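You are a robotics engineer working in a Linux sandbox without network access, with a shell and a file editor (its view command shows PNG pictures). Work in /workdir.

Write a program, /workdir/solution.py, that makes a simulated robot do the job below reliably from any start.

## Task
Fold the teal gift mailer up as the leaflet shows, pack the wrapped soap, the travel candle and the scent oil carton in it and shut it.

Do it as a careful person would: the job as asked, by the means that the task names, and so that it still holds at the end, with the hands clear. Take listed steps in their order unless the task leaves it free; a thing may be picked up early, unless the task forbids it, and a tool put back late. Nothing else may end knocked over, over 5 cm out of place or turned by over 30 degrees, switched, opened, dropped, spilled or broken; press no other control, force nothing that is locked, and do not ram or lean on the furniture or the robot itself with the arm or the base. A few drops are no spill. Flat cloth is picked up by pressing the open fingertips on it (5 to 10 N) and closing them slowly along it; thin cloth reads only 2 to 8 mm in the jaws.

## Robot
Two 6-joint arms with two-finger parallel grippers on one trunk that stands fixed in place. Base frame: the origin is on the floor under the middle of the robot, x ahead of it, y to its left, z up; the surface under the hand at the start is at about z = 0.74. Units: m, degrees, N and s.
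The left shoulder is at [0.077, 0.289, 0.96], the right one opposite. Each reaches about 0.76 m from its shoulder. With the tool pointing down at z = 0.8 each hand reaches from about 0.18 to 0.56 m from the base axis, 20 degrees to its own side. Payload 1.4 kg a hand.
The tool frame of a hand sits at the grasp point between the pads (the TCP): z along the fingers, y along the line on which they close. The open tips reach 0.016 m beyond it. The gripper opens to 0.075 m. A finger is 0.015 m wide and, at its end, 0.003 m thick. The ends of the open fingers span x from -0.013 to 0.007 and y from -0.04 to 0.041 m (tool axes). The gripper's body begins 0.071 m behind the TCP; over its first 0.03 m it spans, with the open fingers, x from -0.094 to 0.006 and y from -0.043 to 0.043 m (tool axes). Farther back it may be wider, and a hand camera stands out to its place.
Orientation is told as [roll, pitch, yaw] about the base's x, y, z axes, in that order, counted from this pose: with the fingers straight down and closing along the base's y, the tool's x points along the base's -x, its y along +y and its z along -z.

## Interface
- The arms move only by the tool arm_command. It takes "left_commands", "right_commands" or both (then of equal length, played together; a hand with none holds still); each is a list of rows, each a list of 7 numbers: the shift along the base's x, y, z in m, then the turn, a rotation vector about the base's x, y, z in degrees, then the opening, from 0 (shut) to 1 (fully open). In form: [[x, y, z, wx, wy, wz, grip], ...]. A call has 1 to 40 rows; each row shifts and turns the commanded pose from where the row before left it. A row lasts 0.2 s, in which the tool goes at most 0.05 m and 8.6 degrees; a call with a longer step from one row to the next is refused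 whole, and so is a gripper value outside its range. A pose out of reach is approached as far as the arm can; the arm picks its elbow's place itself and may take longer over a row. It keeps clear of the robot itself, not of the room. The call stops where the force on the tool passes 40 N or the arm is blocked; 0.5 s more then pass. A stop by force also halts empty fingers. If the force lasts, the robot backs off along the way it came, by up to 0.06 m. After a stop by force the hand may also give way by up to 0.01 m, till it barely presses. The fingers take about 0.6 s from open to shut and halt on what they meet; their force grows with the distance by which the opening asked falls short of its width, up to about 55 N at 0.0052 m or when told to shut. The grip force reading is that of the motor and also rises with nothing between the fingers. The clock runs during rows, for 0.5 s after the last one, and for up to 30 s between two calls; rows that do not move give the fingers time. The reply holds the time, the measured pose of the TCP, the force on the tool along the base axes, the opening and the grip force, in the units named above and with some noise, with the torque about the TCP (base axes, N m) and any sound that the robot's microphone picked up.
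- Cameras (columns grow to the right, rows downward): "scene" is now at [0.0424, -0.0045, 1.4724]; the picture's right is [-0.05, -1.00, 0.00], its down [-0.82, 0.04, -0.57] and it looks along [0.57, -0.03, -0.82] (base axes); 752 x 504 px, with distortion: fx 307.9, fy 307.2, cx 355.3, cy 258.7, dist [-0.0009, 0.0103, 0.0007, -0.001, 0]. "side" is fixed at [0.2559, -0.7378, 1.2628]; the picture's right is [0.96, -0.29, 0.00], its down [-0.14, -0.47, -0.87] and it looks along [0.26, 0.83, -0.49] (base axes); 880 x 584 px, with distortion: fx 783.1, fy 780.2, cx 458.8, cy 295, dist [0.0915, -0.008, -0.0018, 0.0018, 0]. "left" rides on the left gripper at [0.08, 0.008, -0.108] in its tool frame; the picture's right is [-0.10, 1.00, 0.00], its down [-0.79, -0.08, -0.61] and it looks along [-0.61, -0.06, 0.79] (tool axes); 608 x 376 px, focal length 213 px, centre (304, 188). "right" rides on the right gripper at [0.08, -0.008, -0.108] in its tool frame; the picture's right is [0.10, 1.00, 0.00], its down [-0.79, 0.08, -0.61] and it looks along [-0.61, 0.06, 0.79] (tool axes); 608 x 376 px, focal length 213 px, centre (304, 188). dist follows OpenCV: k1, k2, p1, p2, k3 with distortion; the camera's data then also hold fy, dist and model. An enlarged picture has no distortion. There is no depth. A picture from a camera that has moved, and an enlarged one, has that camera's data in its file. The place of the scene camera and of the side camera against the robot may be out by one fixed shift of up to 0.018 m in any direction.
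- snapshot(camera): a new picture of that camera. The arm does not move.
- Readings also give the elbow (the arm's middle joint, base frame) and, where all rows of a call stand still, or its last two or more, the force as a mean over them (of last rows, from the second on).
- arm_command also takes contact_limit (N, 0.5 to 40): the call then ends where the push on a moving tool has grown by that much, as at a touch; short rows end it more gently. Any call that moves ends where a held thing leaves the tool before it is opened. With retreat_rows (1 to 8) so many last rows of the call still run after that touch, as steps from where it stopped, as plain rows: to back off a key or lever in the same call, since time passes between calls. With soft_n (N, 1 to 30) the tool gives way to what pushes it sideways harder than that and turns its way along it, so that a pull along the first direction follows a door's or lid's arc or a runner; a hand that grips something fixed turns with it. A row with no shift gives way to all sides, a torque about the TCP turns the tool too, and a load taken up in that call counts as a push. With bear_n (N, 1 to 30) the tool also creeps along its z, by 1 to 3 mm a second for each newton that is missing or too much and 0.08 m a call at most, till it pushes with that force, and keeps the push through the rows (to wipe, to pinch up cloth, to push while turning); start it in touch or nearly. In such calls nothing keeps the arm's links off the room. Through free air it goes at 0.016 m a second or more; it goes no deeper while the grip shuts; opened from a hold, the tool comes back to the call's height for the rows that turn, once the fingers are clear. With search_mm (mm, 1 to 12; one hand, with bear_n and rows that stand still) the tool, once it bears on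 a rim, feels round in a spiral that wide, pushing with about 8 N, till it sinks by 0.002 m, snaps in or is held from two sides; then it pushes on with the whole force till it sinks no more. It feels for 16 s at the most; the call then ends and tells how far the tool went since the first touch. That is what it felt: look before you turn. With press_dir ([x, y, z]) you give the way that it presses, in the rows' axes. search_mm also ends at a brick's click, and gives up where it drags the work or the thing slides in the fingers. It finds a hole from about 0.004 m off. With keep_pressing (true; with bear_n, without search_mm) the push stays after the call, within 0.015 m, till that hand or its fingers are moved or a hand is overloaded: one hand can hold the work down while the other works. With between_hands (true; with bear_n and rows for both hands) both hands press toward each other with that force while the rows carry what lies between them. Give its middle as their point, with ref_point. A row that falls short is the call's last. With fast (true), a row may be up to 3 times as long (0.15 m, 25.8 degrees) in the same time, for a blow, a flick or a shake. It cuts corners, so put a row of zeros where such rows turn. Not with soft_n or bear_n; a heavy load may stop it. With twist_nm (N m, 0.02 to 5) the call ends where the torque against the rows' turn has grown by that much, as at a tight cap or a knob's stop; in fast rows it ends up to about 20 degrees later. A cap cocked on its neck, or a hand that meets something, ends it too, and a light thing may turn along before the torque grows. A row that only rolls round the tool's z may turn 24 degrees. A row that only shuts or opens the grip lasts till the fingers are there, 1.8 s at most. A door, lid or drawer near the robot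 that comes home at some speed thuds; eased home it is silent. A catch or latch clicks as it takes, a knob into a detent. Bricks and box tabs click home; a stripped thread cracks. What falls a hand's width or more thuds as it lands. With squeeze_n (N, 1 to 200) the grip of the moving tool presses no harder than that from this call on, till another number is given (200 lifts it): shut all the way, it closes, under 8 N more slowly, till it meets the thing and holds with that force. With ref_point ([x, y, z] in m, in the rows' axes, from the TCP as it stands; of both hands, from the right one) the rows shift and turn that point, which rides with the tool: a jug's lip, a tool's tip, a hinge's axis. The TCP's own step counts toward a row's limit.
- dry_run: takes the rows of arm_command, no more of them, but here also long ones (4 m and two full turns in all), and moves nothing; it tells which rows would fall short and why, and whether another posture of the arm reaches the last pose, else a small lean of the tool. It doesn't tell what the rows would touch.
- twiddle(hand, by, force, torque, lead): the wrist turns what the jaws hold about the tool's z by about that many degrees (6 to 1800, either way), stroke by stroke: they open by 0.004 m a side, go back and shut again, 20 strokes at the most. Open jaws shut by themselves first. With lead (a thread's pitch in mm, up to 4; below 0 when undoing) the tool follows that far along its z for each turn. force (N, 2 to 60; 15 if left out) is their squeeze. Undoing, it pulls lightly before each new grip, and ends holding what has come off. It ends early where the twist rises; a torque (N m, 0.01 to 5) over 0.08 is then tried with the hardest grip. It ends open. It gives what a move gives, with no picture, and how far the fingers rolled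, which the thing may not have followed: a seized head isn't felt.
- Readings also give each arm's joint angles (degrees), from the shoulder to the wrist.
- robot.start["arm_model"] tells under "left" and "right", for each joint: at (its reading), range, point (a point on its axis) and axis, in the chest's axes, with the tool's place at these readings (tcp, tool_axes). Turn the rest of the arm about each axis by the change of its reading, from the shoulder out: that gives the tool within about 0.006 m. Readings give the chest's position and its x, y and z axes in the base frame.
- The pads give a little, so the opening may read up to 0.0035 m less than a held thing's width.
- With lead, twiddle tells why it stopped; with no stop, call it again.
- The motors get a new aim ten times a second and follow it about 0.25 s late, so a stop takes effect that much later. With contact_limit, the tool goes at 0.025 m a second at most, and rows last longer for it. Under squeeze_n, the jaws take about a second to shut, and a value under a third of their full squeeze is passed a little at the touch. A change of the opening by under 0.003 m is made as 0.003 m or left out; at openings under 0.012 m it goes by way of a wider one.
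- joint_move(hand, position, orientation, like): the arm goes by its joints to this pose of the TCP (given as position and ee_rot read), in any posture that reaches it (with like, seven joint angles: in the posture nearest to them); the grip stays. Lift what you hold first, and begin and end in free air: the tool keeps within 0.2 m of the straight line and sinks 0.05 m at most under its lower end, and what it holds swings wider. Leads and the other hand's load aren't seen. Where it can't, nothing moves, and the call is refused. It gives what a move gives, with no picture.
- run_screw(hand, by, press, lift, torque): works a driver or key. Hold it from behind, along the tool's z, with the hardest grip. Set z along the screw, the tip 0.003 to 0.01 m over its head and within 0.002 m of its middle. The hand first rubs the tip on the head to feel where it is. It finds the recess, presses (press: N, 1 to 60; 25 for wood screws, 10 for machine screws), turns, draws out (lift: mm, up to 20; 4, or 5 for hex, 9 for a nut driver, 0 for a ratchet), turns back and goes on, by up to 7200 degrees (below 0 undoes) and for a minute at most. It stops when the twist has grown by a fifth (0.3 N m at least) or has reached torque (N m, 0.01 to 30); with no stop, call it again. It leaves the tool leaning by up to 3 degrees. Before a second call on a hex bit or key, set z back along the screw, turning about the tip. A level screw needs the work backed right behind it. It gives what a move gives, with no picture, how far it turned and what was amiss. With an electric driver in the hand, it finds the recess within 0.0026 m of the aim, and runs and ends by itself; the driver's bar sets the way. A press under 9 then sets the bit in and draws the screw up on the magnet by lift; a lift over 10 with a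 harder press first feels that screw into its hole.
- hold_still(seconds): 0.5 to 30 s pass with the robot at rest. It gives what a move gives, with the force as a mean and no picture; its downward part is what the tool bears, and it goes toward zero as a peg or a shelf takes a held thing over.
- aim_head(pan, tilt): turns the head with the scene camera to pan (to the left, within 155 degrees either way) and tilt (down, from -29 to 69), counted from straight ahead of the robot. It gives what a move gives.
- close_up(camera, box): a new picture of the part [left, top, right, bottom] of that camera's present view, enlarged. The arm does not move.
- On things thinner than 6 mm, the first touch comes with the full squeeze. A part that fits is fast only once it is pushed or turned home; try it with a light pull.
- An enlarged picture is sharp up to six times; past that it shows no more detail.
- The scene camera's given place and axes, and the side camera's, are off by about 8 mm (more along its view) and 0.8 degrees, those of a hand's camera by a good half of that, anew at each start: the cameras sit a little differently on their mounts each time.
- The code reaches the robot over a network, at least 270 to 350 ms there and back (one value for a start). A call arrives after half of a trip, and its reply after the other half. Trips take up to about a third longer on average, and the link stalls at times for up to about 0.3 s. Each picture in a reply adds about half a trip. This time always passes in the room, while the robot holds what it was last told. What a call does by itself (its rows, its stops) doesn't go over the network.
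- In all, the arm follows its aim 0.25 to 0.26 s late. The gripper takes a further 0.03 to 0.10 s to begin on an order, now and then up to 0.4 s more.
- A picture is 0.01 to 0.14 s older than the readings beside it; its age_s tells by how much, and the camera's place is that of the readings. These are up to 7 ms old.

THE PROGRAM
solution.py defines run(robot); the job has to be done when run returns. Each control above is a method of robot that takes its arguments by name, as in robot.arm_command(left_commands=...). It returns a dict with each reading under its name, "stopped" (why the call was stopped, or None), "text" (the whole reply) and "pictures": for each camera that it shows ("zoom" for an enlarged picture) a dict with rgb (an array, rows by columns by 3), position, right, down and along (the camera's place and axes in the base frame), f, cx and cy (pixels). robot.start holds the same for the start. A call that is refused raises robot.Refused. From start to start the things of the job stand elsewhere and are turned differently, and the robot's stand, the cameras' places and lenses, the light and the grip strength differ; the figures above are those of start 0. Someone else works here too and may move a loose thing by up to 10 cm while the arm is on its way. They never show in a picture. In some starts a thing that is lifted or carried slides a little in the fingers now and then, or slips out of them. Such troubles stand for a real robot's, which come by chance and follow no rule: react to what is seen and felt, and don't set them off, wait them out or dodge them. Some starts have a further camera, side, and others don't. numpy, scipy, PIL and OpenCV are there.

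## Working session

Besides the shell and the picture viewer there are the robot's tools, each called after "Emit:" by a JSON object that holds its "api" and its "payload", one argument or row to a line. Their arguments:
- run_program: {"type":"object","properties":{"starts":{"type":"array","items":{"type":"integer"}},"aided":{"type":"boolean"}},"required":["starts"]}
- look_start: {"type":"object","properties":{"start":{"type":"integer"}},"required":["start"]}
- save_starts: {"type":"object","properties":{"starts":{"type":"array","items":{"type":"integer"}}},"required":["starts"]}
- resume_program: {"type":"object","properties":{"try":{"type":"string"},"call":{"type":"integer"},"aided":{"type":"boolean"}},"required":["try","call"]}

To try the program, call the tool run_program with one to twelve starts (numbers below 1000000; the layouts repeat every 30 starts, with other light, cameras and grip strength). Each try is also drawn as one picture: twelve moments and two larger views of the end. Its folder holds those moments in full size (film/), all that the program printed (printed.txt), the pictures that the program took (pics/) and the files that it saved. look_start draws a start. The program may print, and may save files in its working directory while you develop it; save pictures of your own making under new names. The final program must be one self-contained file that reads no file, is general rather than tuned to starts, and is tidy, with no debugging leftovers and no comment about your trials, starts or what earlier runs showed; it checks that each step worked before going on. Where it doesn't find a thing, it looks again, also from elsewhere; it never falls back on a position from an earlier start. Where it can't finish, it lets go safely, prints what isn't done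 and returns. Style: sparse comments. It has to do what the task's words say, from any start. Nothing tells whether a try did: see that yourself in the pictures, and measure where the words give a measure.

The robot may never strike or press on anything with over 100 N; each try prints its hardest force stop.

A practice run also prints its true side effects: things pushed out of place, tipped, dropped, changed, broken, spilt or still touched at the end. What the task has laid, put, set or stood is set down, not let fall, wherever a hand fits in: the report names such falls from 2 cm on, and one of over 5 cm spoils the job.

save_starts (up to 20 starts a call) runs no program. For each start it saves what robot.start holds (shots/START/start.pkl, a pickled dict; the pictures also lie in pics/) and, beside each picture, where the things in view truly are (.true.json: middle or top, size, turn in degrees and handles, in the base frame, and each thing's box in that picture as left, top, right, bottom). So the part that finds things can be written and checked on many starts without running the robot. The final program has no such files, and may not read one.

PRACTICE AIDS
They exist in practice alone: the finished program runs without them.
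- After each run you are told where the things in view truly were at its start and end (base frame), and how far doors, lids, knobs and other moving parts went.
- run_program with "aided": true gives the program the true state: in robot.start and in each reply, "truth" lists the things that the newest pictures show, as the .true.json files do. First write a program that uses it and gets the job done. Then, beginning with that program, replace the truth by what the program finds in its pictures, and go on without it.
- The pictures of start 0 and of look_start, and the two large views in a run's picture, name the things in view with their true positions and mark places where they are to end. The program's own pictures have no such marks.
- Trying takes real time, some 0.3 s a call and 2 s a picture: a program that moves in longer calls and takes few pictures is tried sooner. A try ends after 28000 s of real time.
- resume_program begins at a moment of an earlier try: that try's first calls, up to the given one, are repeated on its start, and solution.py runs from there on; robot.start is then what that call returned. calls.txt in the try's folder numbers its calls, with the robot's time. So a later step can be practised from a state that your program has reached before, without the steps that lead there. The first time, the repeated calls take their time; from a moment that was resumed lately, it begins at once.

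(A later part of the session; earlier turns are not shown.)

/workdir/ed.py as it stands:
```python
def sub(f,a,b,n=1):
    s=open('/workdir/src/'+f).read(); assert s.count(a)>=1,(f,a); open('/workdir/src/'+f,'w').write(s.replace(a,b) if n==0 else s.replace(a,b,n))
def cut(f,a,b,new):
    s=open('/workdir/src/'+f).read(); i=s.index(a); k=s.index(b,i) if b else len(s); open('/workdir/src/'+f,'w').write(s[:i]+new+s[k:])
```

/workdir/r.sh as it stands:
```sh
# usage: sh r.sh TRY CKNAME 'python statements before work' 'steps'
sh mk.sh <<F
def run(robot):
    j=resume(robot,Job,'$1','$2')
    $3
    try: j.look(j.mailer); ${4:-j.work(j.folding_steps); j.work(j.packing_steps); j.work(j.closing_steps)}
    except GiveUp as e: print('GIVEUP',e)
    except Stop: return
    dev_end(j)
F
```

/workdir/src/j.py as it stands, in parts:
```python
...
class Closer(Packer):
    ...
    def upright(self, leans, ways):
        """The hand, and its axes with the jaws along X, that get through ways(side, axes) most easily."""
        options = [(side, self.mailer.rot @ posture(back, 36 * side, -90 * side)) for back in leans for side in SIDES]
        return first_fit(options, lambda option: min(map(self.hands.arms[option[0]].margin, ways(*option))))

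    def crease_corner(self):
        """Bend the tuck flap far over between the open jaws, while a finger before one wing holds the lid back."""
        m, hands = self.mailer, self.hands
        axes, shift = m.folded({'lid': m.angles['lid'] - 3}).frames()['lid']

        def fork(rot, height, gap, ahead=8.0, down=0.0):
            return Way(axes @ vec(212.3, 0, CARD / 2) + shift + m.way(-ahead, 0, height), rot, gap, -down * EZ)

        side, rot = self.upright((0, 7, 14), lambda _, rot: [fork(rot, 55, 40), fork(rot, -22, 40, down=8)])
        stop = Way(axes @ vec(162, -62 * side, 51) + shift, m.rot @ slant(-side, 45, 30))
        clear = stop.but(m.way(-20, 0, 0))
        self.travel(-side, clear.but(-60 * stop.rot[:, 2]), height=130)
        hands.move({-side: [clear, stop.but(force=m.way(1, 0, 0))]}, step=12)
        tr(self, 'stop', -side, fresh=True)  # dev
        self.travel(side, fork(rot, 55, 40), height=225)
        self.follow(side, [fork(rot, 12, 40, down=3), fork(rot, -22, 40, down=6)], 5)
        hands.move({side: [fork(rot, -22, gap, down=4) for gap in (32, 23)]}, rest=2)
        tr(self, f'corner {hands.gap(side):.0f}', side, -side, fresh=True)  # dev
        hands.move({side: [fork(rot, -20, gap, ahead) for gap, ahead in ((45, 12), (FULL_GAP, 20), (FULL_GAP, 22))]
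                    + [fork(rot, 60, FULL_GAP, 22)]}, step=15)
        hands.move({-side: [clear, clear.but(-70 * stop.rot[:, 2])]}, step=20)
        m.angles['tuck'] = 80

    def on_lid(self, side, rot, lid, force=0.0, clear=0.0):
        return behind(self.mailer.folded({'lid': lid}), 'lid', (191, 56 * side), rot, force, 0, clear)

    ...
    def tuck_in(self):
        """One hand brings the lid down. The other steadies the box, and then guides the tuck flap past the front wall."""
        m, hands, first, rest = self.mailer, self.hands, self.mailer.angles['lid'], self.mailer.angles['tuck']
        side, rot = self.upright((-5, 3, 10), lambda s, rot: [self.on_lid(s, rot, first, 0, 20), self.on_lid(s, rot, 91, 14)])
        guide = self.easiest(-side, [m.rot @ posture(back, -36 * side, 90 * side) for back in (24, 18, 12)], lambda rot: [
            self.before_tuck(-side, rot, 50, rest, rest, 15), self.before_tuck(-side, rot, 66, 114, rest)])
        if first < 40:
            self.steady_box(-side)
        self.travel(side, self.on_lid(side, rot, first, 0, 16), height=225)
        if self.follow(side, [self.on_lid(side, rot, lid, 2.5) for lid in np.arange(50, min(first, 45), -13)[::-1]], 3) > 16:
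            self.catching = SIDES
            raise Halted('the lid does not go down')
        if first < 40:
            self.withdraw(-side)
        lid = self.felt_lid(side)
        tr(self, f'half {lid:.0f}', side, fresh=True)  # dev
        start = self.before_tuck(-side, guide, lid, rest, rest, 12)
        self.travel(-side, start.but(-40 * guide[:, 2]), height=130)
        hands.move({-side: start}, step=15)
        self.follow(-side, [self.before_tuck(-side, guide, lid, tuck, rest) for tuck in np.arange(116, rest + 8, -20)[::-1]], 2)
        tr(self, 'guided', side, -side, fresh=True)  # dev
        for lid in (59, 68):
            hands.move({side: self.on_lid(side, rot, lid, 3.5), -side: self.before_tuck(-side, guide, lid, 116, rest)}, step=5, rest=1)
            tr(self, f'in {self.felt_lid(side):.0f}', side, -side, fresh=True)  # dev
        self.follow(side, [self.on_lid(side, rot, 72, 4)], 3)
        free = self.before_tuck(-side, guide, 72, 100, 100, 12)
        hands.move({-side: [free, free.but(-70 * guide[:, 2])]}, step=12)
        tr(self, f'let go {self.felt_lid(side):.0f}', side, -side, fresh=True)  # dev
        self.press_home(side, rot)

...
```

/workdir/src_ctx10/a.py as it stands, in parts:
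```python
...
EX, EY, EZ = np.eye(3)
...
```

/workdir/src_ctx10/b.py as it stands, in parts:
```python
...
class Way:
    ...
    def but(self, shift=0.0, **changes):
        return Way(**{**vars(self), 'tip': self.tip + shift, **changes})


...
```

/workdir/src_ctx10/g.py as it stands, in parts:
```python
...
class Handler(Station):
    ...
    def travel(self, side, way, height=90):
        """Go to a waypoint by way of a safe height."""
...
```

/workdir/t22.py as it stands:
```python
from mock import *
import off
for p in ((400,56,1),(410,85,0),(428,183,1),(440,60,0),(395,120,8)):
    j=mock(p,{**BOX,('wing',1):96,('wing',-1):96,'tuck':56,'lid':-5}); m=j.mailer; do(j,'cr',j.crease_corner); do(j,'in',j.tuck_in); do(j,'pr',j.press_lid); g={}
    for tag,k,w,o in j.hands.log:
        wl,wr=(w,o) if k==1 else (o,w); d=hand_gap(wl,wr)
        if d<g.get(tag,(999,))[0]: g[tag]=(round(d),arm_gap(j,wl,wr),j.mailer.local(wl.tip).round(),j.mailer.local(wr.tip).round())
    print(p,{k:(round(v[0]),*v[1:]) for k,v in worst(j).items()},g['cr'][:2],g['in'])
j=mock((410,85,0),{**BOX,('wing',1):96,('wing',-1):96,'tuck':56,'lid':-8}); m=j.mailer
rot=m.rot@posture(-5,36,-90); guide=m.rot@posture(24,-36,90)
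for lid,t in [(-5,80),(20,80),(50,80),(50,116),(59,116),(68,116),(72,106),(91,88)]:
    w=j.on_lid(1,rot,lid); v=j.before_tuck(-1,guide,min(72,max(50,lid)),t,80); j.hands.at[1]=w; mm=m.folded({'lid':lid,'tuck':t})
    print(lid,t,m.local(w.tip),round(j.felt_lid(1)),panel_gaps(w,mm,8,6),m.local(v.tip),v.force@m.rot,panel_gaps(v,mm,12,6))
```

```bash
cd /workdir && cat src/h.py
```

```text
# ---------------------------------------------------------------- making the box

# How the hand stands (lean back, lean aside, roll) at each angle of an ear, stroke by stroke.
FRONT_STROKE = [(-30, 15, 35, -60), (30, 22, 40, -60), (90, 15, 40, -60), (150, 3, 40, -60)]
FIRST_BACK_STROKE = [(-20, 12, 45, 0), (50, 20, 45, 0), (90, 20, 45, 8)]
LAST_BACK_STROKE = [(90, 35, 42, -90), (125, 32, 35, -90)]


def locked(side):
    """The creases that a finished side wall fixes."""
    return {(name, side): angle for name, angle in {**ROLL, 'front ear': 90, 'back ear': 90}.items()} | {'front': 88, 'back': 88}


class Builder(Handler):
    def __init__(self, robot):
        super().__init__(robot)
        self.pried = set()

    def pry_front(self):
        rot = self.stance(LEFT, [(0, a, -90) for a in (0, 12, -12)], (-80, 50), 27)
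        self.pry(LEFT, 'front', (-108.7, 50), 60, rot, 32 if self.mailer.angles['front'] < 4 else 40)

    def scoop(self, point, roll=15.0, force=(0, 0, 0)):
        """The open left hand, lying low, with its lower fingertip at a point."""
        rot = self.mailer.rot @ slant(LEFT, 25, 22) @ turn(EZ, roll)
        return Way(point + rot[:, 1] * FULL_GAP / 2 * np.sign(rot[2, 1]), rot, FULL_GAP, force)

    def raise_back(self):
        """Pressing the bent front flap flat tips the rest of the blank up, and a finger gets under the lid."""
        m, hands = self.mailer, self.hands
        spot, rot = m.at(-88, -30, CARD), self.stance(RIGHT, [(20, -35, 90), (30, -40, 90)], (-88, -30), 8)
        self.travel(RIGHT, pressing(spot + (10 + 40 * sin(m.angles['front'])) * EZ, rot))
        self.untouched = False
        hands.move({RIGHT: [pressing(spot, rot), pressing(spot, rot, 8)]}, step=8)
        self.travel(LEFT, self.scoop(m.at(120, 165, 17)), height=150)
        hands.move({LEFT: [self.scoop(m.at(145, 110, 17)), self.scoop(m.at(157, 85, 25))]}, step=15)
        tr(self, 'under', LEFT, RIGHT, fresh=True)  # dev
        self.lift_off(RIGHT)
        self.hold(RIGHT, (-25, -30), [(30, -35, 90), (35, -40, 90)], 16)

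        def at(angle):
            normal = m.way(-sin(angle), 0, cos(angle))
            return self.scoop(m.at(54 + 104 * cos(angle), 85, 104 * sin(angle)), 0.55 * angle + 7, 2 * normal)

        hands.move({LEFT: [at(a) for a in (30, 50, 70, 90)]}, step=15, rest=1)
        tr(self, 'raised', LEFT, RIGHT, fresh=True)  # dev
        hands.move({LEFT: [at(a) for a in (75, 60, 45, 30)] + [at(30).but(m.way(-25, 100, 30), force=0 * EZ)]}, step=20)
        self.lift_off(RIGHT, height=15)
        m.angles['back'] = 40

    def before_front(self, rest):
        """The left fingertip's path on the outside of the front wall."""
        m = self.mailer
        rot = self.stance(LEFT, [(b, 20, -90) for b in (30, 25, 20, 15)], (-112, 42))
        lean = np.degrees(np.arctan2(rot[:, 2] @ m.way(1, 0, 0), -rot[2, 2]))

        def at(angle, extra=0.0, clear=0.0):
            radius = np.interp(angle, (15, 45, 100, 140), (47, 45, 45, 43))
            clear += (54.6 - radius) * np.tan(np.radians(np.clip(100 - lean - angle, 0, 60)))
            push = (moment('front', angle, rest) + 27 * max(0, angle - 134)) / radius
            draw = push * np.interp(angle, (30, 70), (0.7, 0))
            return behind(m.folded({'front': angle}), 'front', (-54.1 - radius, 42), rot, push + extra, draw, clear)

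        start = at(rest, clear=6)
        start.tip[2] = max(start.tip[2], TABLE + jut(rot, -EZ) + 2)
        self.travel(LEFT, start.but(m.way(-6, 0, 0)))
        return at

    def fold_front(self, peak=154):
        self.hold(RIGHT, (20, -35), [(10, -45, 0), (18, -45, 0), (25, -45, 0)], 22)
        rest = self.mailer.angles['front']
        at = self.before_front(rest)
        self.sweep(LEFT, at, [*np.linspace(rest, 130, int((130 - rest) / 20) + 2), (130 + peak) / 2, peak])
        tr(self, 'peak', LEFT, RIGHT, fresh=True)  # dev
        self.hands.move({LEFT: [at(a) for a in (140, 130, 115, 100)] + [at(88, 0, 12)]}, step=15)
        self.lift_off(LEFT, height=50)
        self.lift_off(RIGHT, height=60)
        self.mailer.angles['front'] = rest_after(peak)

    def behind_lid(self, angle, extra=0.0, rest=999.0, slid=0.0):
        """The left fingertip behind the lid, with the back wall at this angle; slid takes it down onto the wall."""
        m, radius = self.mailer, 106 - 63 * slid
        toward, rise = np.interp(angle, (60, 110), (25, 10)), np.interp(angle, (60, 110), (22, 33)) + 27 * slid
        push = (moment('back', angle, rest) + 27 * max(0, angle - 134)) / radius
        return behind(m.folded({'back': angle}), 'back', (54.1 + radius, 76 - 14 * slid),
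                      m.rot @ slant(LEFT, toward, rise), push + extra)

    def reach_behind_lid(self):
        start = self.behind_lid(self.mailer.angles['back'] - 14)
        self.travel(LEFT, start.but(-90 * start.rot[:, 2]))
        self.untouched = False
        self.hands.move({LEFT: start}, step=20)

    def fold_back(self, peak=152):
        m, rest = self.mailer, self.mailer.angles['back']
        self.hold(RIGHT, (-15, -122), [(0, -40, 0), (10, -45, 0)], 22)
        self.reach_behind_lid()
        self.sweep(LEFT, lambda a, extra: self.behind_lid(a, extra, rest), np.linspace(rest, 126, 4), most=1)
        self.hands.move({LEFT: [self.behind_lid(124, 0, 68, k) for k in (0.25, 0.5, 0.75, 1)]}, step=12, rest=1)
        self.sweep(LEFT, lambda a, extra: self.behind_lid(a, extra, 68, 1), [124, 134, (134 + peak) / 2, peak])
        tr(self, 'peak', LEFT, RIGHT, fresh=True)  # dev
        ways = [self.behind_lid(a, 0, 86, 1) for a in (140, 130, 115, 100, 85)]
        self.hands.move({LEFT: ways + [ways[-1].but(m.way(25, 0, 0)), ways[-1].but(m.way(25, 120, 60))]}, step=18)
        self.lift_off(RIGHT)
        m.angles['back'] = rest_after(peak)

    def stroke_ear(self, name, stroke, peak):
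        m, side = self.mailer, name[1]
        rest, (angles, *leans) = m.angles[name], np.array(stroke).T

        def at(angle, rest, clear=0.0):
            back, aside, roll = (np.interp(angle, angles, lean) for lean in leans)
            point = (71 * np.sign(PANELS[name].outline[0, 0]), 126 * side)
            return behind(m.folded({name: angle}), name, point, m.rot @ posture(back, side * aside, side * roll),
                          moment(name, angle, rest) / 36, 0, clear)

        start, after = at(min(rest, 75) - 8, rest, clear=10), max(rest, rest_after(peak))
        self.travel(side, start.but(m.way(0, 45 * side, 45)), height=70)
        self.untouched = False
        self.hands.move({side: [start] + [at(a, rest) for a in np.arange(peak, rest - 8, -12)[::-1]]}, step=15, rest=1)
        tr(self, f'ear {peak:.0f}', side, fresh=True)  # dev
        ways = [at(after + k * (peak - after), after, c) for k, c in ((0.7, 0), (0.4, 2), (0.1, 6), (-0.1, 10))]
        self.hands.move({side: ways + [ways[-1].but(m.way(0, 55 * side, 55))]}, step=20)
        m.angles[name] = after

    def hold_panel(self, side):
        self.hold(side, (0, 125 * side), [(b, a * side, -90 * side) for b, a in ((15, 25), (20, 40))], 20)

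    def fold_ears(self, side, least=82):
        angles, front, back = self.mailer.angles, ('front ear', side), ('back ear', side)
        if angles['outer', -side] < 20:
            self.hold_panel(-side)
        else:
            self.grip_wall(-side, 12)
        if angles[back] < 25:
            self.stroke_ear(back, FIRST_BACK_STROKE, 86)
        if angles[front] < least:
            self.stroke_ear(front, FRONT_STROKE, 164)
        if angles[back] < least:
            self.stroke_ear(back, LAST_BACK_STROKE, 164)
        self.withdraw(-side)

    def square_walls(self):
        """Nudge the front and back wall upright, so that the ears lie under the side walls' tops."""
        m = self.mailer
        self.hold_panel(RIGHT)
        self.reach_behind_lid()
        ways = [self.behind_lid(a, 0, 78) for a in (80, 90, 98, 98, 88, 76, 68)]
        self.hands.move({LEFT: ways + [ways[-1].but(m.way(0, 120, 30))]}, step=15)
        self.hands.move({LEFT: Way(m.at(-110, 200, 130), m.rot @ posture(20, 20, -90))})
        at = self.before_front(m.angles['front'])
        self.hands.move({LEFT: [at(85), at(96, 1), at(96, 1), at(88), at(78, 0, 10)]}, step=8)
        self.lift_off(LEFT, RIGHT, height=50)
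        m.angles.update(front=85, back=85)

    def pry_side(self, side, top=35):
        """Lift the free edge of a side panel. Beside a raised lid, the hand has to lean and keep to the front."""
        m, name = self.mailer, ('inner', side)
        edges = ({27: (-10, 208.8), 21: (-27, 211.2), 34: (-10, 208.8), 15: (-32, 211.2)} if m.angles['back'] > 25
                 else {lean: (0, 208.8) for lean in (8, -3, 18, 28, -14)})

        def margin(option):
            hand, lean = option
            return min(self.hands.arms[hand].margin(pressing(
                m.at(edges[lean][0], y * side, z), m.rot @ turn(PANELS[name].axis, rock) @ posture(lean), 27))
                for y, z, rock in ((178, 9, 0), (174, 20, top)))

        hand, lean = first_fit([(hand, lean) for lean in edges for hand in (side, -side)], margin)
        self.pry(hand, name, edges[lean] * vec(1, side), 60, m.rot @ posture(lean), top)
        m.angles[name] = 12
        self.pried.add(side)

    def rolling(self, side, angle, lean):
        """The finger that rolls a side wall over. The angle is that of the inner wall against the table."""
        m = self.mailer
        outer, top, inner = ((name, side) for name in ('outer', 'top', 'inner'))
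        first = m.angles[top] + m.angles[inner]
        wall = np.clip(angle - first - np.interp(angle - first, (0, 30), (0, 15)), m.angles[outer], 90)
        strip = np.clip(angle - wall - m.angles[inner] - 10, m.angles[top], 80)
        shape = m.folded({outer: wall, top: strip, inner: angle - wall - strip})
        reach = np.interp(angle, (min(first, 30), 55), (38, 17))
        rot = m.rot @ posture(np.interp(angle, (55, 110), (15, lean)), side * np.interp(angle, (55, 110, 170), (45, 25, 0)))
        way = behind(shape, inner, (0, (155.1 + reach) * side), rot)
        push = np.interp(angle, (115, 130), (1.4, 4.6))
        gap = np.interp(angle, (115, 150), (0, 1)) * max(0, 110 - side * m.local(way.tip)[1])
        return way.but(side * gap / 2 * rot[:, 1], gap=gap,
                       force=push * m.way(0, -side * sin(min(angle, 180)), cos(min(angle, 180))))

    def astride(self, side, lean, gap, height, down=0.0, clear=0.0):
        """Open jaws on both sides of a side wall, the outer finger close to it."""
        m = self.mailer
        return Way(m.at(0, side * (94.6 + clear - gap / 2), height), m.rot @ posture(lean), gap, -down * EZ)

    def shearing(self, side, lean, tilt, along=-5.0, height=17.0, squeeze=36.0):
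        """Jaws shut on a side wall and tilted toward the box, which drives the inner wall down."""
        m = self.mailer
        rot = m.rot @ turn(EX, side * tilt) @ posture(lean)
        return Way(m.at(along, 85 * side, height) + side * rot[:, 1] * (4.5 * cos(tilt) + 20 * sin(tilt)), rot, 0,
                   -16 * EZ, m.way(side * squeeze * 35 * min(1, tilt / 3), 0, 0))

    def wall_lean(self, side):
        return self.easiest(side, (27, 33, 39), lambda b: [self.shearing(side, b, tilt) for tilt in (0, 17)])

    def hold_base(self, side):
        """Bear on the base, with the hand leaning between the front wall and the lid."""
        m = self.mailer
        spots = [(m.at(75 * sin(back) / cos(back) - 46, 56 * side, CARD), m.rot @ posture(back, aside * side))
                 for back, aside in ((23, 15), (19, 17), (15, 20), (32, 20))]
        self.press({side: self.easiest(side, spots, lambda spot: [pressing(*spot, 18)])}, 18)

    def shear_home(self, side, lean, squeeze):
        """With the jaws astride a rolled wall: reach down, pinch it, drive the tabs into their slots and let go."""
        m, hands, others = self.mailer, self.hands, self.hands.clicks - self.tabs[side]
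        down, self.untouched = 1.0, False
        for _ in range(4):
            hands.move({side: self.astride(side, lean, 32, 21, down)}, step=6, rest=1)
            tr(self, f'down {down:.1f} {hands.gap(side):.1f}', side, fresh=True)  # dev
            high = m.local(hands.tip(side))[2] - 21
            if high < 4:
                break
            down += 0.25 * high
        try:
            hands.move({side: [self.astride(side, lean, gap, 21, 1) for gap in (28, 24, 20, 16)]}, step=6)
            hands.move({side: self.astride(side, lean, 9, 21, 1).but(gap=0)}, squeeze_n=squeeze, rest=5)
            along, _, height = m.local(hands.tip(side))
            tr(self, f'pinched {hands.gap(side):.1f}', side, fresh=True)  # dev
            if not 6 < hands.gap(side) < 14:
                raise Halted('the side wall is not in the jaws')
            m.angles.update(locked(side))
            if hands.tip(-side)[2] < TABLE + 50:
                self.park(-side)
            for tilt in (0, 9, 14, 18, 22):
                hands.move({side: self.shearing(side, lean, tilt, along, height, squeeze)}, step=5, rest=1)
                tr(self, f'tilt {tilt} {hands.gap(side):.1f}', side, fresh=True)  # dev
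                if hands.clicks - others >= 2:
                    break
        finally:
            self.tabs[side] = hands.clicks - others
        if not self.tabs[side]:
            # A wall that has not locked springs against the jaws, and would take the box up with them.
            tilt = 0
            hands.move({side: self.shearing(side, lean, 0, along, height).but(force=-3 * EZ)}, step=5)
            self.hold_base(-side)
        loose = self.shearing(side, lean, tilt, along, height, 0).but(force=-2 * EZ)
        hands.move({side: [loose.but(gap=gap) for gap in (0, 14 + tilt, 18 + tilt)] + [
            self.astride(side, lean, *step) for step in ((36, 30, 0, 6), (44, 60, 0, 12), (60, 125, 0, 15))]},
            step=12, squeeze_n=200)

    def roll_over(self, side, lean):
        """Get a fingertip under the pried edge and roll the side panel up and over."""
        m, hands, first = self.mailer, self.hands, self.mailer.rolled(side)
        start = self.rolling(side, first, lean).but(force=0 * EZ)
        if first < 30:
            start.tip = m.at(0, 197 * side, jut(start.rot, -EZ))
            outside = start.but(m.way(0, 22 * side, 0))
            self.travel(side, outside.but(7 * EZ))
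            hands.move({side: outside.but(-6 * EZ)}, step=6, rest=1)
            say('   table', hands.tip(side)[2] - start.tip[2])  # dev
            start.tip[2] = outside.tip[2] = min(hands.tip(side)[2], start.tip[2] + 5) + 2.5
            hands.move({side: [outside.but(4 * EZ), outside, start]}, step=10)
            tr(self, 'under', side)  # dev
        else:
            self.travel(side, start.but(m.way(0, 25 * side * sin(first), -25 * cos(first))), height=130)
            hands.move({side: start}, step=10)
        self.pried.discard(side)
        hands.move({side: [self.rolling(side, a, lean) for a in np.arange(195, first + 4, -7.8)[::-1]]}, step=15)
        tr(self, 'rolled', side, fresh=True)  # dev
        if m.local(hands.tip(side))[2] < 43:
            raise Halted('the side panel has not come along')

    def roll_again(self, side, lean):
        """Raise a curled side panel that has sprung back with the outer finger, and bend it in with the inner one."""
        m, first = self.mailer, self.mailer.angles['outer', side]

        def at(wall, tilt, gap, down=0.0, clear=0.0):
            rot = m.rot @ turn(EX, -side * tilt) @ posture(lean * (1 - tilt / 100))
            way = behind(m.folded({('outer', side): wall}), ('outer', side), (0, 136 * side), rot, 2 * (not clear), 0, clear)
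            return way.but(-side * gap / 2 * rot[:, 1], gap=gap, force=way.force - down * EZ)

        start = at(first, 47, 75, clear=10)
        self.travel(side, start.but(-60 * start.rot[:, 2]), height=150)
        self.hands.move({side: [start] + [at(a, 47, np.interp(a, (60, 90), (75, 62))) for a in np.linspace(first, 90, 5)]
                         + [at(90, 30, 50, 1), at(90, 15, 42, 3), at(90, 5, 38, 4)]}, step=10)

    def roll_side(self, side):
        m, lean = self.mailer, self.wall_lean(side)
        self.hold_base(-side)
        if m.angles['top', side] + m.angles['inner', side] < 65:
            self.roll_over(side, lean)
            self.hands.move({side: self.astride(side, lean, 36, 44, 2, 8)}, step=5)
        else:
            self.roll_again(side, lean)
        tr(self, 'bent', side, fresh=True)  # dev
        self.hands.move({side: self.astride(side, lean, 33, 33, 2, 1)}, step=5)
        self.shear_home(side, lean, 36)

    def seat_side(self, side):
        """Another go at the tabs of a wall that stands but has not clicked home."""
        lean = self.wall_lean(side)
        self.travel(side, self.astride(side, lean, 32, 80, 0, 10), height=110)
        self.hands.move({side: self.astride(side, lean, 32, 30, 0, 10)}, step=12)
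        self.shear_home(side, lean, 55)
```

```bash
cd /workdir && cat src/i.py; cat mock.py; cat s.py
```

```text
# ---------------------------------------------------------------- packing

BOARD = 9.0


# Ranges of View.tint.
AMBER = (-0.2, 0.3, -3), (0.7, 4, 0.3)
WHITE = (-0.25, -0.42, 0), (-0.05, -0.17, 0.9)
SAGE = (-0.36, -0.28, -0.3), (-0.165, -0.05, 0.6)
PINK = (-0.05, -0.42, -0.4), (0.25, -0.16, 0.6)


class Good:
    """One of the goods: its size and colour, the grip it can take, its place in the box, and where it is now."""

    def __init__(self, name, size, colour, squeeze, slot, leans, label=None):
        self.name, self.size, self.colour = name, vec(*size), colour
        self.squeeze, self.slot, self.leans, self.label = squeeze, slot, leans, label
        self.round = size[0] == size[1]
        self.foot, self.heading, self.doubted = None, 0.0, None

    def __repr__(self):
        return self.name

    def points(self, along, across, height=0.0):
        """A grid of points on the good, in shares of its size."""
        return np.array([self.foot + turn(EZ, self.heading) @ (self.size * [x, y, height]) for x in along for y in across])

    def find(self, view, mailer):
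        """Take the good's place from its label or its top in a picture; False if neither shows."""
        return (self.label and self.find_face(view, mailer, WHITE, self.label, self.label)
                or self.find_face(view, mailer, self.colour, *self.size[:2]))

    def find_face(self, view, mailer, colour, length, width):
        tint = view.tint()
        mask = cv2.morphologyEx(cv2.inRange(tint, *colour), cv2.MORPH_OPEN, np.ones((2, 2)))

        def measured(patch, floor=TABLE + BOARD):
            outline = view.onto(view.rays(patch[:, 0] - 0.5), floor + self.size[2])[:, :2].astype('float32')
            middle, (a, b), angle = cv2.minAreaRect(outline)
            hollow = max(0, 0.6 - cv2.contourArea(outline) / (a * b + 1))
            misfit = abs(min(a, b) - width) + 0.3 * abs(max(a, b) - length) + 50 * hollow
            return misfit, vec(*middle, floor), angle + 90 * (a < b)

        patches = cv2.findContours(mask, cv2.RETR_EXTERNAL, cv2.CHAIN_APPROX_NONE)[0]
        patch = min(patches, key=lambda p: measured(p)[0], default=None)
        if patch is None or measured(patch)[0] > 3 + width / 6:
            return False
        _, self.foot, self.heading = measured(patch)
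        around = view.project(self.points((-0.7, 0, 0.7), (-1, -0.8, 0.8, 1)))
        if (abs(mailer.local(self.foot)[:2]) < (54, 90)).all():
            _, self.foot, self.heading = measured(patch, TABLE + CARD)
        elif np.mean((sample(tint[..., 0], around) > -0.08) & (sample(tint[..., 1], around) > -0.14)) > 0.7:
            _, self.foot, self.heading = measured(patch, TABLE)
        return True

    def shows_in(self, view):
        """Whether both flanks of the good are where they should be, as the hand over it sees them."""
        low, high = self.colour
        mask = cv2.inRange(view.tint(), (*low[:2], low[2] - 0.15), high) > 0
        flanks = [self.points(np.linspace(-0.25, 0.25, 9), side * np.linspace(0.15, 0.35, 5), not self.round) for side in SIDES]
        return all(sample(mask, view.project(flank), 0).mean() > 0.25 for flank in flanks)

    def grasp(self, foot, heading, lean, tilt=0.0):
        """Jaws round the good, leaning back along its length and tilted across it."""
        rot = turn(EZ, heading) @ turn(EX, tilt) @ posture(lean)
        low = 4 + jut(rot, -EZ) + abs(rot[2, 1]) * self.size[1] / 2
        return Way(foot + turn(EZ, heading) @ vec(4 if self.round else -2, 0, low), rot)


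def make_goods():
    return [Good('travel candle', (50, 50, 24), AMBER, 15, (17, 11.5), (39,), label=30),
            Good('wrapped soap', (72, 48, 21), SAGE, 15, (-5, -44), (31, 36)),
            Good('scent oil carton', (70, 24, 24), PINK, 7, (-5, 55), (31, 36))]


class Packer(Builder):
    def __init__(self, robot):
        super().__init__(robot)
        self.goods = make_goods()

    def packed(self, good):
        return good.foot is not None and (abs(self.mailer.local(good.foot)[:2]) < (45, 80)).all()

    def find_goods(self):
        """Look for the goods on the board's side of the table, then in the box, farther afield and from the hand."""
        def region(xs, ys):
            return self.enlarge([vec(x, y, TABLE) for x in xs for y in ys], 0)

        views = (lambda: region((270, 740), (-400, self.mailer.place[1] + 90)), lambda: self.last_look,
                 lambda: region((150, 850), (-650, 0)), lambda: region((150, 850), (-100, 600)),
                 lambda: self.hand_view(RIGHT))
        missing = self.goods
        for take in views:
            view = take()
            missing = [good for good in missing if not good.find(view, self.mailer)]
            dev_found(self, view, missing)  # dev
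            if not missing:
                return
        raise GiveUp(f'the {missing[0].name} is not to be seen')

    def best_grasp(self, good, foot, options):
        """Of these headings, leans and tilts, the one that takes the good at this place, and its margin."""
        arm, card = self.hands.arms[RIGHT], self.mailer.surface()

        def margin(option):
            way = good.grasp(foot, *option)
            return min(arm.margin(way, card), arm.margin(way.but(50 * EZ), card))

        best = first_fit(options, margin)
        return best, margin(best)

    def bearing(self, good):
        out = good.foot - self.hands.arms[RIGHT].points[0]
        return np.degrees(np.arctan2(out[1], out[0]))

    def any_heading(self, good):
        return [(self.bearing(good) + swing, lean, 0) for lean in good.leans for swing in (0, 30, -30, 60, -60, 90, -90)]

    def own_heading(self, good, leans, tilts=(0,)):
        return [(wrap(good.heading, 180) + flip, lean, tilt) for tilt in tilts for lean in leans for flip in (0, 180)]

    def detour(self, start, end):
        """How far out to the right the hand goes between two poses, so that its camera passes the lid."""
        arm, card = self.hands.arms[RIGHT], self.mailer.surface()

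        def margin(shift):
            return min(arm.margin(Way(*between((start.tip, start.rot), (end.tip, end.rot), k)).but(shift), card)
                       for k in np.linspace(0, 1, 7))

        return first_fit([self.mailer.way(0, -out, 0) for out in (0, 30, 60, 90, 120)], margin)

    def pull_nearer(self, good):
        """Draw a good that is too far off to be grasped toward the robot, by its far top edge."""
        heading = self.bearing(good)
        if not good.round:
            heading += wrap(good.heading + 90 - heading, 180)
        along = turn(EZ, heading) @ EX
        options = self.any_heading(good) if good.round else self.own_heading(good, good.leans)
        distance = first_fit(range(30, 160, 20), lambda d: self.best_grasp(good, good.foot - d * along, options)[1] - 3)

        def ways(option):
            depth, lean = option
            rot, beyond = turn(EZ, heading) @ posture(lean), (depth * sin(lean) + 9) / cos(lean)
            hook = Way(good.foot + (good.size[1] / 2 + beyond + 5) * along + (good.size[2] - depth) * EZ, rot, good.size[0] / 2)
            return [hook.but(-(depth + 18) / cos(lean) * rot[:, 2]), hook, hook.but(-(distance + 6) * along)]

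        above, hook, end = ways(self.easiest(RIGHT, [(d, lean) for d in (14, 11) for lean in (25, 33, 40, 46, 51)], ways))
        say('   pull', distance, heading)  # dev
        self.travel(RIGHT, above, height=60)
        self.hands.move({RIGHT: [hook, hook, end, end.but(8 * along), end.but(8 * along + 50 * EZ)]}, step=10)

    def make_reachable(self, good):
        """Turn a good that lies awkwardly with a more upright hand, or else draw it nearer."""
        (wanted, _, _), then = self.best_grasp(good, good.foot, self.any_heading(good))
        (heading, lean, _), now = self.best_grasp(good, good.foot, self.own_heading(good, (20, 8, -4, -12)))
        turned = good.grasp(good.foot, heading + wrap(wanted - heading, 180), lean)
        if min(then, now, self.hands.arms[RIGHT].margin(turned, self.mailer.surface())) < 3:
            return self.pull_nearer(good)
        way = good.grasp(good.foot, heading, lean)
        say('   turn', heading, wanted, lean, now, then)  # dev
        self.pick(good, way)
        self.hands.move({RIGHT: [way.but(12 * EZ), turned.but(12 * EZ)]}, step=12)
        self.set_down(good, [turned], 60 * EZ)

    def holds(self, good):
        return abs(self.hands.gap(RIGHT) - good.size[1] + 1) < 5

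    def pick(self, good, way, aside=0.0):
        hands = self.hands
        way = way.but(gap=min(FULL_GAP, good.size[1] + 30))
        self.travel(RIGHT, way.but(50 * EZ + aside), height=90)
        hands.move({RIGHT: way.but(50 * EZ)}, step=25, rest=1)
        seen_twice = good.doubted is not None and np.linalg.norm(good.doubted - good.foot) < 4
        dev_hand(self, good)  # dev
        if not seen_twice and not good.shows_in(self.hand_view(RIGHT)):
            good.doubted = good.foot
            raise Halted(f'the {good.name} has moved')
        hands.move({RIGHT: way}, step=12, rest=1)
        hands.move({RIGHT: way.but(gap=0)}, squeeze_n=good.squeeze, rest=8)
        say('  gripped', hands.gap(RIGHT), hands.state['right_finger_force'], way.tip - hands.tip(RIGHT))  # dev
        if not self.holds(good):
            raise Halted(f'the {good.name} is not in the jaws')
        hands.carrying = True

    def set_down(self, good, path, away):
        hands, gap = self.hands, good.size[1] + 6
        hands.move({RIGHT: path + [path[-1].but(force=-1.5 * EZ)]}, step=8, rest=2)
        tr(self, f'set {hands.gap(RIGHT):.1f} {self.mailer.local(path[-1].tip)}', RIGHT)  # dev
        hands.carrying = False
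        hands.move({RIGHT: path[-1].but(gap=gap)}, rest=3)
        hands.move({RIGHT: [path[-1].but(shift, gap=gap) for shift in (25 * EZ, away)]}, step=15, squeeze_n=200)

    def pack(self, good):
        m, hands = self.mailer, self.hands
        options = self.any_heading(good) if good.round else self.own_heading(good, good.leans, (0, 5, -5, 9, -9))
        grasp, margin = self.best_grasp(good, good.foot, options)
        if margin < 3:
            return self.make_reachable(good)
        way, good.heading = good.grasp(good.foot, *grasp), grasp[0]
        tilt = 0 if good.round else 9 * np.sign(good.slot[1])
        goal = self.easiest(RIGHT, [good.grasp(m.at(*good.slot, CARD), m.place[2], lean, tilt) for lean in good.leans],
                            lambda w: [w, w.but(68 * EZ)])
        inward = m.way(-5, -0.8 * tilt, 0)
        beside = goal.but(m.way(-25, -175 - good.slot[1], 42))
        aside = self.detour(way.but(36 * EZ), beside)
        carry = [way.but(36 * EZ), way.but(36 * EZ + aside), beside.but(aside), beside]
        self.pick(good, way, aside)
        try:
            hands.move({RIGHT: carry}, step=22)
            self.confirm()
            hands.move({RIGHT: [beside.but(26 * EZ), goal.but(68 * EZ + inward)]}, step=22, rest=2)
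            hands.trim(RIGHT)
            if not self.holds(good):
                raise Halted(f'the {good.name} has slipped')
            self.set_down(good, [goal.but(32 * EZ + inward), goal.but(28 * EZ), goal], m.way(-15, 0, 80))
        except Halted:
            if hands.carrying and self.holds(good):
                here = Way(*hands.pose(RIGHT))
                back = [here.but((goal.tip[2] + 70 - here.tip[2]) * EZ), beside.but(26 * EZ)]
                hands.move({RIGHT: back + carry[::-1]}, step=22)
                self.set_down(good, [way], 60 * EZ)
                hands.move({RIGHT: way.but(60 * EZ + aside, gap=hands.gaps[RIGHT])})
            raise

from off import *
class MockHands(Hands):
    g=8.8
    def __init__(s,robot): super().__init__(robot); s.log=[]; s.at={k:Way((250,k*440,920),DOWN) for k in SIDES}; s.tag=''
    def move(s,paths,step=35,rest=0,**o):
        paths={k:p if isinstance(p,list) else [p] for k,p in paths.items()}
        for i in range(max(map(len,paths.values()))):
            for k,p in paths.items():
                s.at[k]=p[min(i,len(p)-1)]; s.gaps[k]=s.at[k].gap
            for k in paths: s.log.append((s.tag,k,s.at[k],s.at[-k]))
    def pose(s,k): return s.at[k].tip,s.at[k].rot
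    def gap(s,k): return s.g
    def trim(s,k): pass
    def stiffness(s,k): return np.eye(3)*1e-3
    def tip(s,k): return s.at[k].tip+1e-3
    def force(s,k): return np.zeros(3)
import off
off.VERBOSE[0]=0; off.say=lambda *a:None; off.Station.confirm=lambda j:None
def mock(place,state={}):
    j=job(place); j.hands=MockHands(j.robot); j.mailer.angles.update(state); return j
def worst(j):
    out={}
    for i,(tag,k,w,_) in enumerate(j.hands.log):
        g=j.hands.arms[k].margin(w)
        if g<out.get(tag,(99,))[0]: out[tag]=(g,k,j.mailer.local(w.tip).round().astype(int).tolist())
    return out
def do(j,tag,f,*a):
    j.hands.tag=tag; f(*a); j.hands.tag='park'; j.hands.at={k:j.home(k) for k in SIDES}
def make_box(j):
    m=j.mailer
    m.angles['front']=8; do(j,'pryF',j.pry_front); m.angles['front']=22
    do(j,'raise',j.raise_back); do(j,'front',j.fold_front); do(j,'back',j.fold_back)
    do(j,'earR',j.fold_ears,RIGHT,80); do(j,'earL',j.fold_ears,LEFT,80); do(j,'square',j.square_walls)
    for s in (RIGHT,LEFT): do(j,'pry'+NAME[s][0],j.pry_side,s); do(j,'roll'+NAME[s][0],j.roll_side,s)
BOX={'front':88,'back':88,**{(e,s):90 for e in('front ear','back ear','outer') for s in SIDES},**{('top',s):80 for s in SIDES},**{('inner',s):100 for s in SIDES}}
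def shut(j):
    for s in SIDES: do(j,'wing'+NAME[s][0],j.fold_wing,s)
    do(j,'tuck',j.fold_tuck); do(j,'close',j.tuck_in)
import sys,glob,re
for d in sorted(glob.glob(f'runs/{sys.argv[1]}*')):
    L=open(d+'/printed.txt').read().splitlines(); out=[]
    for l in L:
        if l.startswith('=='): w=l.split(); out.append(f'{w[1]}@{w[3]}')
        elif 'HALTED' in l: out.append('['+l.strip()[7:70]+']')
        elif l.startswith(('Not done','The mailer','END','GIVEUP','Trace')) or 'Error' in l: out.append('\n   '+l[:170])
        elif l.startswith('   posture'): out.append('<p'+l.split()[-1]+'>')
    print(d[5:],' '.join(out),'t=',(re.findall(r't=(\d+)',' '.join(L)) or [0])[-1])
```

```bash
cd /workdir && python3 - <<'E'
from ed import *
sub('src/j.py',"""        side, rot = self.upright((-5, 3, 10), lambda s, rot: [self.on_lid(s, rot, first, 0, 20), self.on_lid(s, rot, 91, 14)])
""","""        side, rot = self.upright((-5, 3, 10), lambda s, rot: [
            self.on_lid(s, rot, first, 0, 16).but(60 * EZ), self.on_lid(s, rot, 91, 14)])
""")
sub('src/j.py',"self.travel(side, self.on_lid(side, rot, first, 0, 16), height=225)","self.travel(side, self.on_lid(side, rot, first, 0, 16), height=200)")
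sub('src/j.py',"self.travel(side, fork(rot, 55, 40), height=225)","self.travel(side, fork(rot, 55, 40), height=210)")
E
cat off.py | head -20; python3 t22.py 2>&1 | head -8; sh r.sh 063_start6 tuck_in1 "VERBOSE[0]=3; TRIES[0]=2" "j.work(j.closing_steps)"
```

```text
import glob
for f in sorted(glob.glob('/workdir/src/?.py'))+['/workdir/src/dev.py']: exec(open(f).read())
class R0: pass
def job(place=(403,180,7),start=0,cls=None):
    r=R0(); r.start=pickle.load(open(f'/workdir/shots/{start}/start.pkl','rb')); r.truth={}
    j=(cls or Job)(r); j.mailer=Mailer(place); return j
def low(w): return round(cloud(w)[-(cloud(w)-w.tip)@w.rot[:,2]>20][:,2].min()-TABLE)
PL=((406,188,8),(430,240,5),(400,280,5),(400,90,5))
def depth(w,m,name,sign=1):
    R,t=m.frames()[name]; p=PANELS[name]; L=(cloud(w)-t)@R; ins=(L[:,:2]@p.normals.T-p.limits).max(1)<0
    z=L[ins,2] if sign>0 else CARD-L[ins,2]
    z=z[z<40]
    return round(float(z.max())) if len(z) else -99
def review(j,side,fn,angles,state,name,places=PL,below=6):
    """fn(m,angle)->(mailer, Way)"""
    for a in angles:
        mg=[]
        for p in places:
            j.mailer=Mailer(p).folded(state); mm,w=fn(j.mailer,a); mg.append(round(j.hands.arms[side].margin(w)))
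        g=panel_gaps(w,mm,below,12); g.pop(short(name),None)
(400, 56, 1) {'cr': (10, 1, [-143, 387, 225]), 'in': (4, 1, [85, 56, 225]), 'pr': (21, 1, [-143, 407, 180])} (55, '163(4.9,3.0)/116/55') (37, '108(1.0,3.0)/72/37', array([-20.,  56.,  89.]), array([-40., -42.,  75.]))
(410, 85, 0) {'cr': (10, 1, [-160, 355, 225]), 'in': (-1, 1, [85, 56, 225]), 'pr': (21, 1, [-160, 375, 180])} (55, '161(4.9,3.0)/115/55') (37, '105(1.0,3.0)/72/37', array([-20.,  56.,  89.]), array([-40., -42.,  75.]))
(428, 183, 1) {'cr': (5, 1, [66, 0, 225]), 'in': (-6, 1, [85, 56, 225]), 'pr': (19, 1, [-29, 91, 111])} (55, '159(4.9,3.0)/111/55') (37, '106(4.9,3.0)/72/37', array([-20.,  56.,  89.]), array([-40., -42.,  75.]))
(440, 60, 0) {'cr': (7, 1, [66, 0, 225]), 'in': (-5, 1, [85, 56, 225]), 'pr': (21, 1, [-190, 400, 180])} (55, '163(4.9,3.0)/116/55') (37, '109(1.0,3.0)/72/37', array([-20.,  56.,  89.]), array([-40., -42.,  75.]))
(395, 120, 8) {'cr': (10, 1, [-99, 337, 225]), 'in': (9, 1, [85, 56, 225]), 'pr': (21, 1, [-96, 357, 180])} (55, '163(4.9,3.0)/116/55') (37, '109(1.0,3.0)/72/37', array([-20.,  56.,  89.]), array([-40., -42.,  75.]))
-5 80 [ 68.9  56.  137.1] -10 {'lid': (0.0, 6), 'tuck': (0.0, 14), 'Lwi': (2.0, 27)} [-51.3 -42.  107. ] [0. 0. 0.] {}
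20 80 [ 33.7  56.  135.1] 17 {'lid': (0.0, 6), 'tuck': (3.6, 30), 'Lwi': (3.3, 27)} [-51.3 -42.  107. ] [0. 0. 0.] {}
50 80 [ -2.2  56.  114.2] 48 {'lid': (1.1, 6)} [-51.3 -42.  107. ] [0. 0. 0.] {'tuck': (2.6, 6)}
builtTraceback (most recent call last):
  File "<stdin>", line 2, in <module>
  File "/workdir/ed.py", line 2, in sub
    s=open('/workdir/src/'+f).read(); assert s.count(a)>=1,(f,a); open('/workdir/src/'+f,'w').write(s.replace(a,b) if n==0 else s.replace(a,b,n))
      ~~~~^^^^^^^^^^^^^^^^^^^
FileNotFoundError: [Errno 2] No such file or directory: '/workdir/src/src/j.py'
```

```bash
cd /workdir && python3 - <<'E'
from ed import *
sub('j.py',"""        side, rot = self.upright((-5, 3, 10), lambda s, rot: [self.on_lid(s, rot, first, 0, 20), self.on_lid(s, rot, 91, 14)])
""","""        side, rot = self.upright((-5, 3, 10), lambda s, rot: [
            self.on_lid(s, rot, first, 0, 16).but(60 * EZ), self.on_lid(s, rot, 91, 14)])
""")
sub('j.py',"self.travel(side, self.on_lid(side, rot, first, 0, 16), height=225)","self.travel(side, self.on_lid(side, rot, first, 0, 16), height=200)")
sub('j.py',"self.travel(side, fork(rot, 55, 40), height=225)","self.travel(side, fork(rot, 55, 40), height=210)")
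E
python3 t22.py 2>&1 | head -5 | cut -c1-130; sh r.sh 063_start6 tuck_in1 "VERBOSE[0]=3; TRIES[0]=2" "j.work(j.closing_steps)"
```

```text
(400, 56, 1) {'cr': (14, 1, [-143, 387, 210]), 'in': (11, 1, [85, 56, 200]), 'pr': (21, 1, [-143, 407, 180])} (55, '163(4.9,3.0)/1
(410, 85, 0) {'cr': (14, 1, [-160, 355, 210]), 'in': (5, 1, [85, 56, 200]), 'pr': (21, 1, [-160, 375, 180])} (55, '161(4.9,3.0)/11
(428, 183, 1) {'cr': (8, 1, [66, 0, 213]), 'in': (7, 1, [85, 56, 200]), 'pr': (19, 1, [-29, 91, 111])} (55, '159(4.9,3.0)/111/55')
(440, 60, 0) {'cr': (11, 1, [66, 0, 213]), 'in': (14, 1, [85, 56, 200]), 'pr': (21, 1, [-190, 400, 180])} (55, '163(4.9,3.0)/116/5
(395, 120, 8) {'cr': (14, 1, [-99, 337, 210]), 'in': (15, 1, [85, 56, 200]), 'pr': (21, 1, [-96, 357, 180])} (55, '163(4.9,3.0)/11
built
```

Emit:
{"api": "resume_program", "payload": {
  "try": "063_start6",
  "call": 428,
  "aided": true
}}

```text
start 6: the program ran to its end; ended at 1124 s after 79 calls; force stops 0; side effects: none; picture: runs/072_start6/film.png
truly, at the start (base frame, m): teal gift mailer middle [0.383, 0.332, 0.741], turned -63.0 degrees; wrapped soap middle [0.345, -0.182, 0.759], turned -21.0 degrees; teal gift mailer inside top [0.387, 0.334, 0.743], turned -63.0 degrees; travel candle middle [0.384, -0.101, 0.761], turned -24.0 degrees; scent oil carton middle [0.412, -0.02, 0.761], turned -29.0 degrees; teal gift mailer front wall middle [0.311, 0.295, 0.741], turned to 0.0 degrees (shut 90.0, open 0.0); teal gift mailer right front ear middle [0.363, 0.194, 0.741], turned to -0.0 degrees (shut 90.0, open 0.0); teal gift mailer right outer wall middle [0.438, 0.224, 0.741], turned to -0.0 degrees (shut 90.0, open 0.0); teal gift mailer right wall top middle [0.452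, 0.197, 0.741], turned to 0.0 degrees (shut 90.0, open 0.0); teal gift mailer back wall middle [0.456, 0.369, 0.741], turned to -0.0 degrees (shut 90.0, open 0.0); teal gift mailer left front ear middle [0.261, 0.397, 0.741], turned to -0.0 degrees (shut 90.0, open 0.0); teal gift mailer right back ear middle [0.506, 0.267, 0.741], turned to 0.0 degrees (shut 90.0, open 0.0); teal gift mailer right inner wall middle [0.466, 0.17, 0.741], turned to 0.0 degrees (shut 90.0, open 0.0); teal gift mailer left outer wall middle [0.329, 0.44, 0.741], turned to -0.0 degrees (shut 90.0, open 0.0); teal gift mailer left wall top middle [0.315, 0.467, 0.741], turned to 0.0 degrees (shut 90.0, open 0.0); teal gift mailer left back ear middle [0.404, 0.469, 0.741], turned to 0.0 degrees (shut 90.0, open 0.0)
truly, at the end (base frame, m): teal gift mailer middle [0.415, 0.169, 0.741], turned -26.0 degrees; wrapped soap middle [0.45, 0.136, 0.753], turned 58.0 degrees; teal gift mailer inside top [0.417, 0.172, 0.743], turned -26.0 degrees; travel candle middle [0.416, 0.192, 0.755], turned -7.0 degrees; scent oil carton middle [0.368, 0.201, 0.755], turned 58.0 degrees; teal gift mailer left lid wing middle [0.348, 0.217, 0.838], turned to 90.6 degrees (shut 90.0, open 0.0); teal gift mailer left wall top middle [0.334, 0.208, 0.797], turned to 85.6 degrees (shut 90.0, open 0.0); teal gift mailer left outer wall middle [0.331, 0.21, 0.769], turned to 89.5 degrees (shut 90.0, open 0.0); teal gift mailer left inner wall middle [0.338, 0.207, 0.77], turned to 93.6 degrees (shut 90.0, open 0.0); teal gift mailer lid middle [0.43, 0.198, 0.845], turned to 21.1 degrees (shut 90.0, open 0.0); teal gift mailer left front ear middle [0.321, 0.181, 0.768], turned to 89.5 degrees (shut 90.0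, open 0.0); teal gift mailer tuck flap middle [0.41, 0.158, 0.892], turned to 71.4 degrees (shut 90.0, open 0.0); teal gift mailer back wall middle [0.439, 0.216, 0.769], turned to 91.3 degrees (shut 90.0, open 0.0); teal gift mailer front wall middle [0.391, 0.12, 0.769], turned to 89.7 degrees (shut 90.0, open 0.0); teal gift mailer right lid wing middle [0.493, 0.146, 0.838], turned to 96.9 degrees (shut 90.0, open 0.0); gift goods board middle [0.381, -0.102, 0.744], turned -24.0 degrees
truly, parts that move: teal gift mailer front wall turns from 90 (shut) to 0 (open) degrees: 0 at the start, 0 to 89.7 on the way, 89.7 at the end; teal gift mailer right front ear turns from 90 (shut) to 0 (open) degrees: -0 at the start, -0 to 89.5 on the way, 89.5 at the end; teal gift mailer right outer wall turns from 90 (shut) to 0 (open) degrees: -0 at the start, -0 to 89.5 on the way, 89.5 at the end; teal gift mailer right wall top turns from 90 (shut) to 0 (open) degrees: 0 at the start, 0 to 83.7 on the way, 83.7 at the end; teal gift mailer back wall turns from 90 (shut) to 0 (open) degrees: -0 at the start, -0 to 91.4 on the way, 91.3 at the end; teal gift mailer left front ear turns from 90 (shut) to 0 (open) degrees: -0 at the start, -0 to 89.5 on the way, 89.5 at the end; teal gift mailer right back ear turns from 90 (shut) to 0 (open) degrees: 0 at the start, 0 to 89.5 on the way, 89.5 at the end; teal gift mailer right inner wall turns from 90 (shut) to 0 (open) degrees: 0 at the start, 0 to 95.5 on the way, 95.5 at the end
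136.] F[-1.1 -0.1  1.4] | lid=10 | [449. 185.   4.] 
    gap 0 extra [ 0.7 -0.1  1.2] lag [-7.6  0.2 -2.1] l:[ 36.  56. 136.] F[-2.   0.1  1.1] | lid=14 | [448. 185.   4.] 
    gap 0 extra [ 0.6 -0.1  1.1] lag [-0.7 -0.4 -1. ] l:[ 29.  56. 134.] F[-1.9 -0.3  0.4] | lid=16 | [446. 185.   5.] 
    gap 0 extra [ 0.  -0.1  0.8] lag [-4.9 -0.1 -3.1] l:[ 17.  56. 129.] F[-2.  -0.3 -0.7] | lid=24 | [446. 185.   5.] 
    gap 0 extra [-0.4 -0.1  0.5] lag [-3.7  0.7 -2.7] l:[ 16.  55. 128.] F[-2.3 -0.2 -0.9] |  | [446. 185.   5.] 
    gap 0 extra [-0.6  0.1  0.5] lag [-2.   1.1 -0.2] l:[ -0.  55. 115.] F[-2.4  0.3 -0.9] | lid=42 | [446. 185.   5.] 
  half 49 l:[ -4.  54. 114.] F[-1.9  0.3 -0.9] | lid=40 | [441. 186.   8.] 
    gap 0 extra [-0.3  0.3 -0.2] lag [-2.4  2.5 -1.5] r:[-41. -44. 102.] F[ 2.   0.6 -2.1] | back=91 lid=36 tuck=119 | [433. 186.  12.] HANDS 19
    gap 0 extra [-1.4  0.8 -0.4] lag [-10.6   5.1  -1.9] r:[-22. -47.  96.] F[ 2.2  0.3 -1. ] | lid=33 tuck=125 | [441. 187.  21.] HANDS 16
    gap 0 extra [-1.9  1.2 -0.4] lag [-7.6  3.3 -0.1] r:[-25. -45.  94.] F[ 1.3  0.5 -0.8] | lid=30 tuck=114 | [441. 187.  26.] HANDS 13
    gap 0 extra [-1.9  1.5 -0.3] lag [-7.5  3.6  0.7] r:[-25. -46.  93.] F[ 1.   0.9 -0.7] | tuck=113 | [441. 187.  26.] HANDS 11
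  guided l:[ -8.  55. 112.] F[-1.7  0.1 -0.6] r:[-25. -46.  93.] F[ 1.   0.9 -0.7] |  | [441. 187.  26.] HANDS 11
  in 58 l:[-10.  57. 103.] F[-2.5  0.2 -1.7] r:[-19. -50.  88.] F[ 2.5  1.1 -0.7] | tuck=109 | [442. 188.  35.] HANDS 14
  in 66 l:[-13.  62.  92.] F[-2.3 -0.8 -1.9] r:[-15. -50.  87.] F[ 1.9  1.3 -0.5] | lid=28 | [439. 188.  41.] HANDS 19
    gap 0 extra [-1.  -0.8  0. ] lag [-8.8 -7.1  0.3] l:[-11.  63.  88.] F[-2.4 -1.1 -3. ] | tuck=108 | [439. 188.  41.] HANDS 23
    gap 0 extra [-1.4 -1.5  0.2] lag [-4.2 -6.1  1.5] l:[-15.  62.  87.] F[-2.9 -1.7 -3. ] | lid=26 | [433. 185.  47.] HANDS 20
    gap 0 extra [ 0.1 -2.   1.1] lag [13.5 -5.1  8.5] l:[-33.  61.  80.] F[-1.9 -2.2 -2. ] | lid=19 tuck=104 | [423. 179.  58.] HANDS 19
  let go 80 l:[-44.  59.  79.] F[-0.7 -2.  -2. ] r:[-82. -78. 126.] F[-0.8 -1.1  1.4] | tuck=72 | [421. 176.  60.] 
  pressed 105.3 l:[-67.  74.  26.] F[-0.5  0.1 -0.9] | lid=26 | [415. 169.  64.] 
  look 501 [401.7 180.8  12.7] 0.07/16 lid=90 tuck=88 | off [-13.3  11.8 -51.3] back 88!=91 lid 90!=21 tuck 88!=71 Lto 80!=86 Lin 100!=94
  look 503 [406.1 186.4  63.7] 0.70/210 lid=26 tuck=70 | off [-8.9 17.4 -0.3] back 88!=91 lid 26!=21 Lto 80!=86 Lin 100!=94
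  lid 22.9 72.0
```

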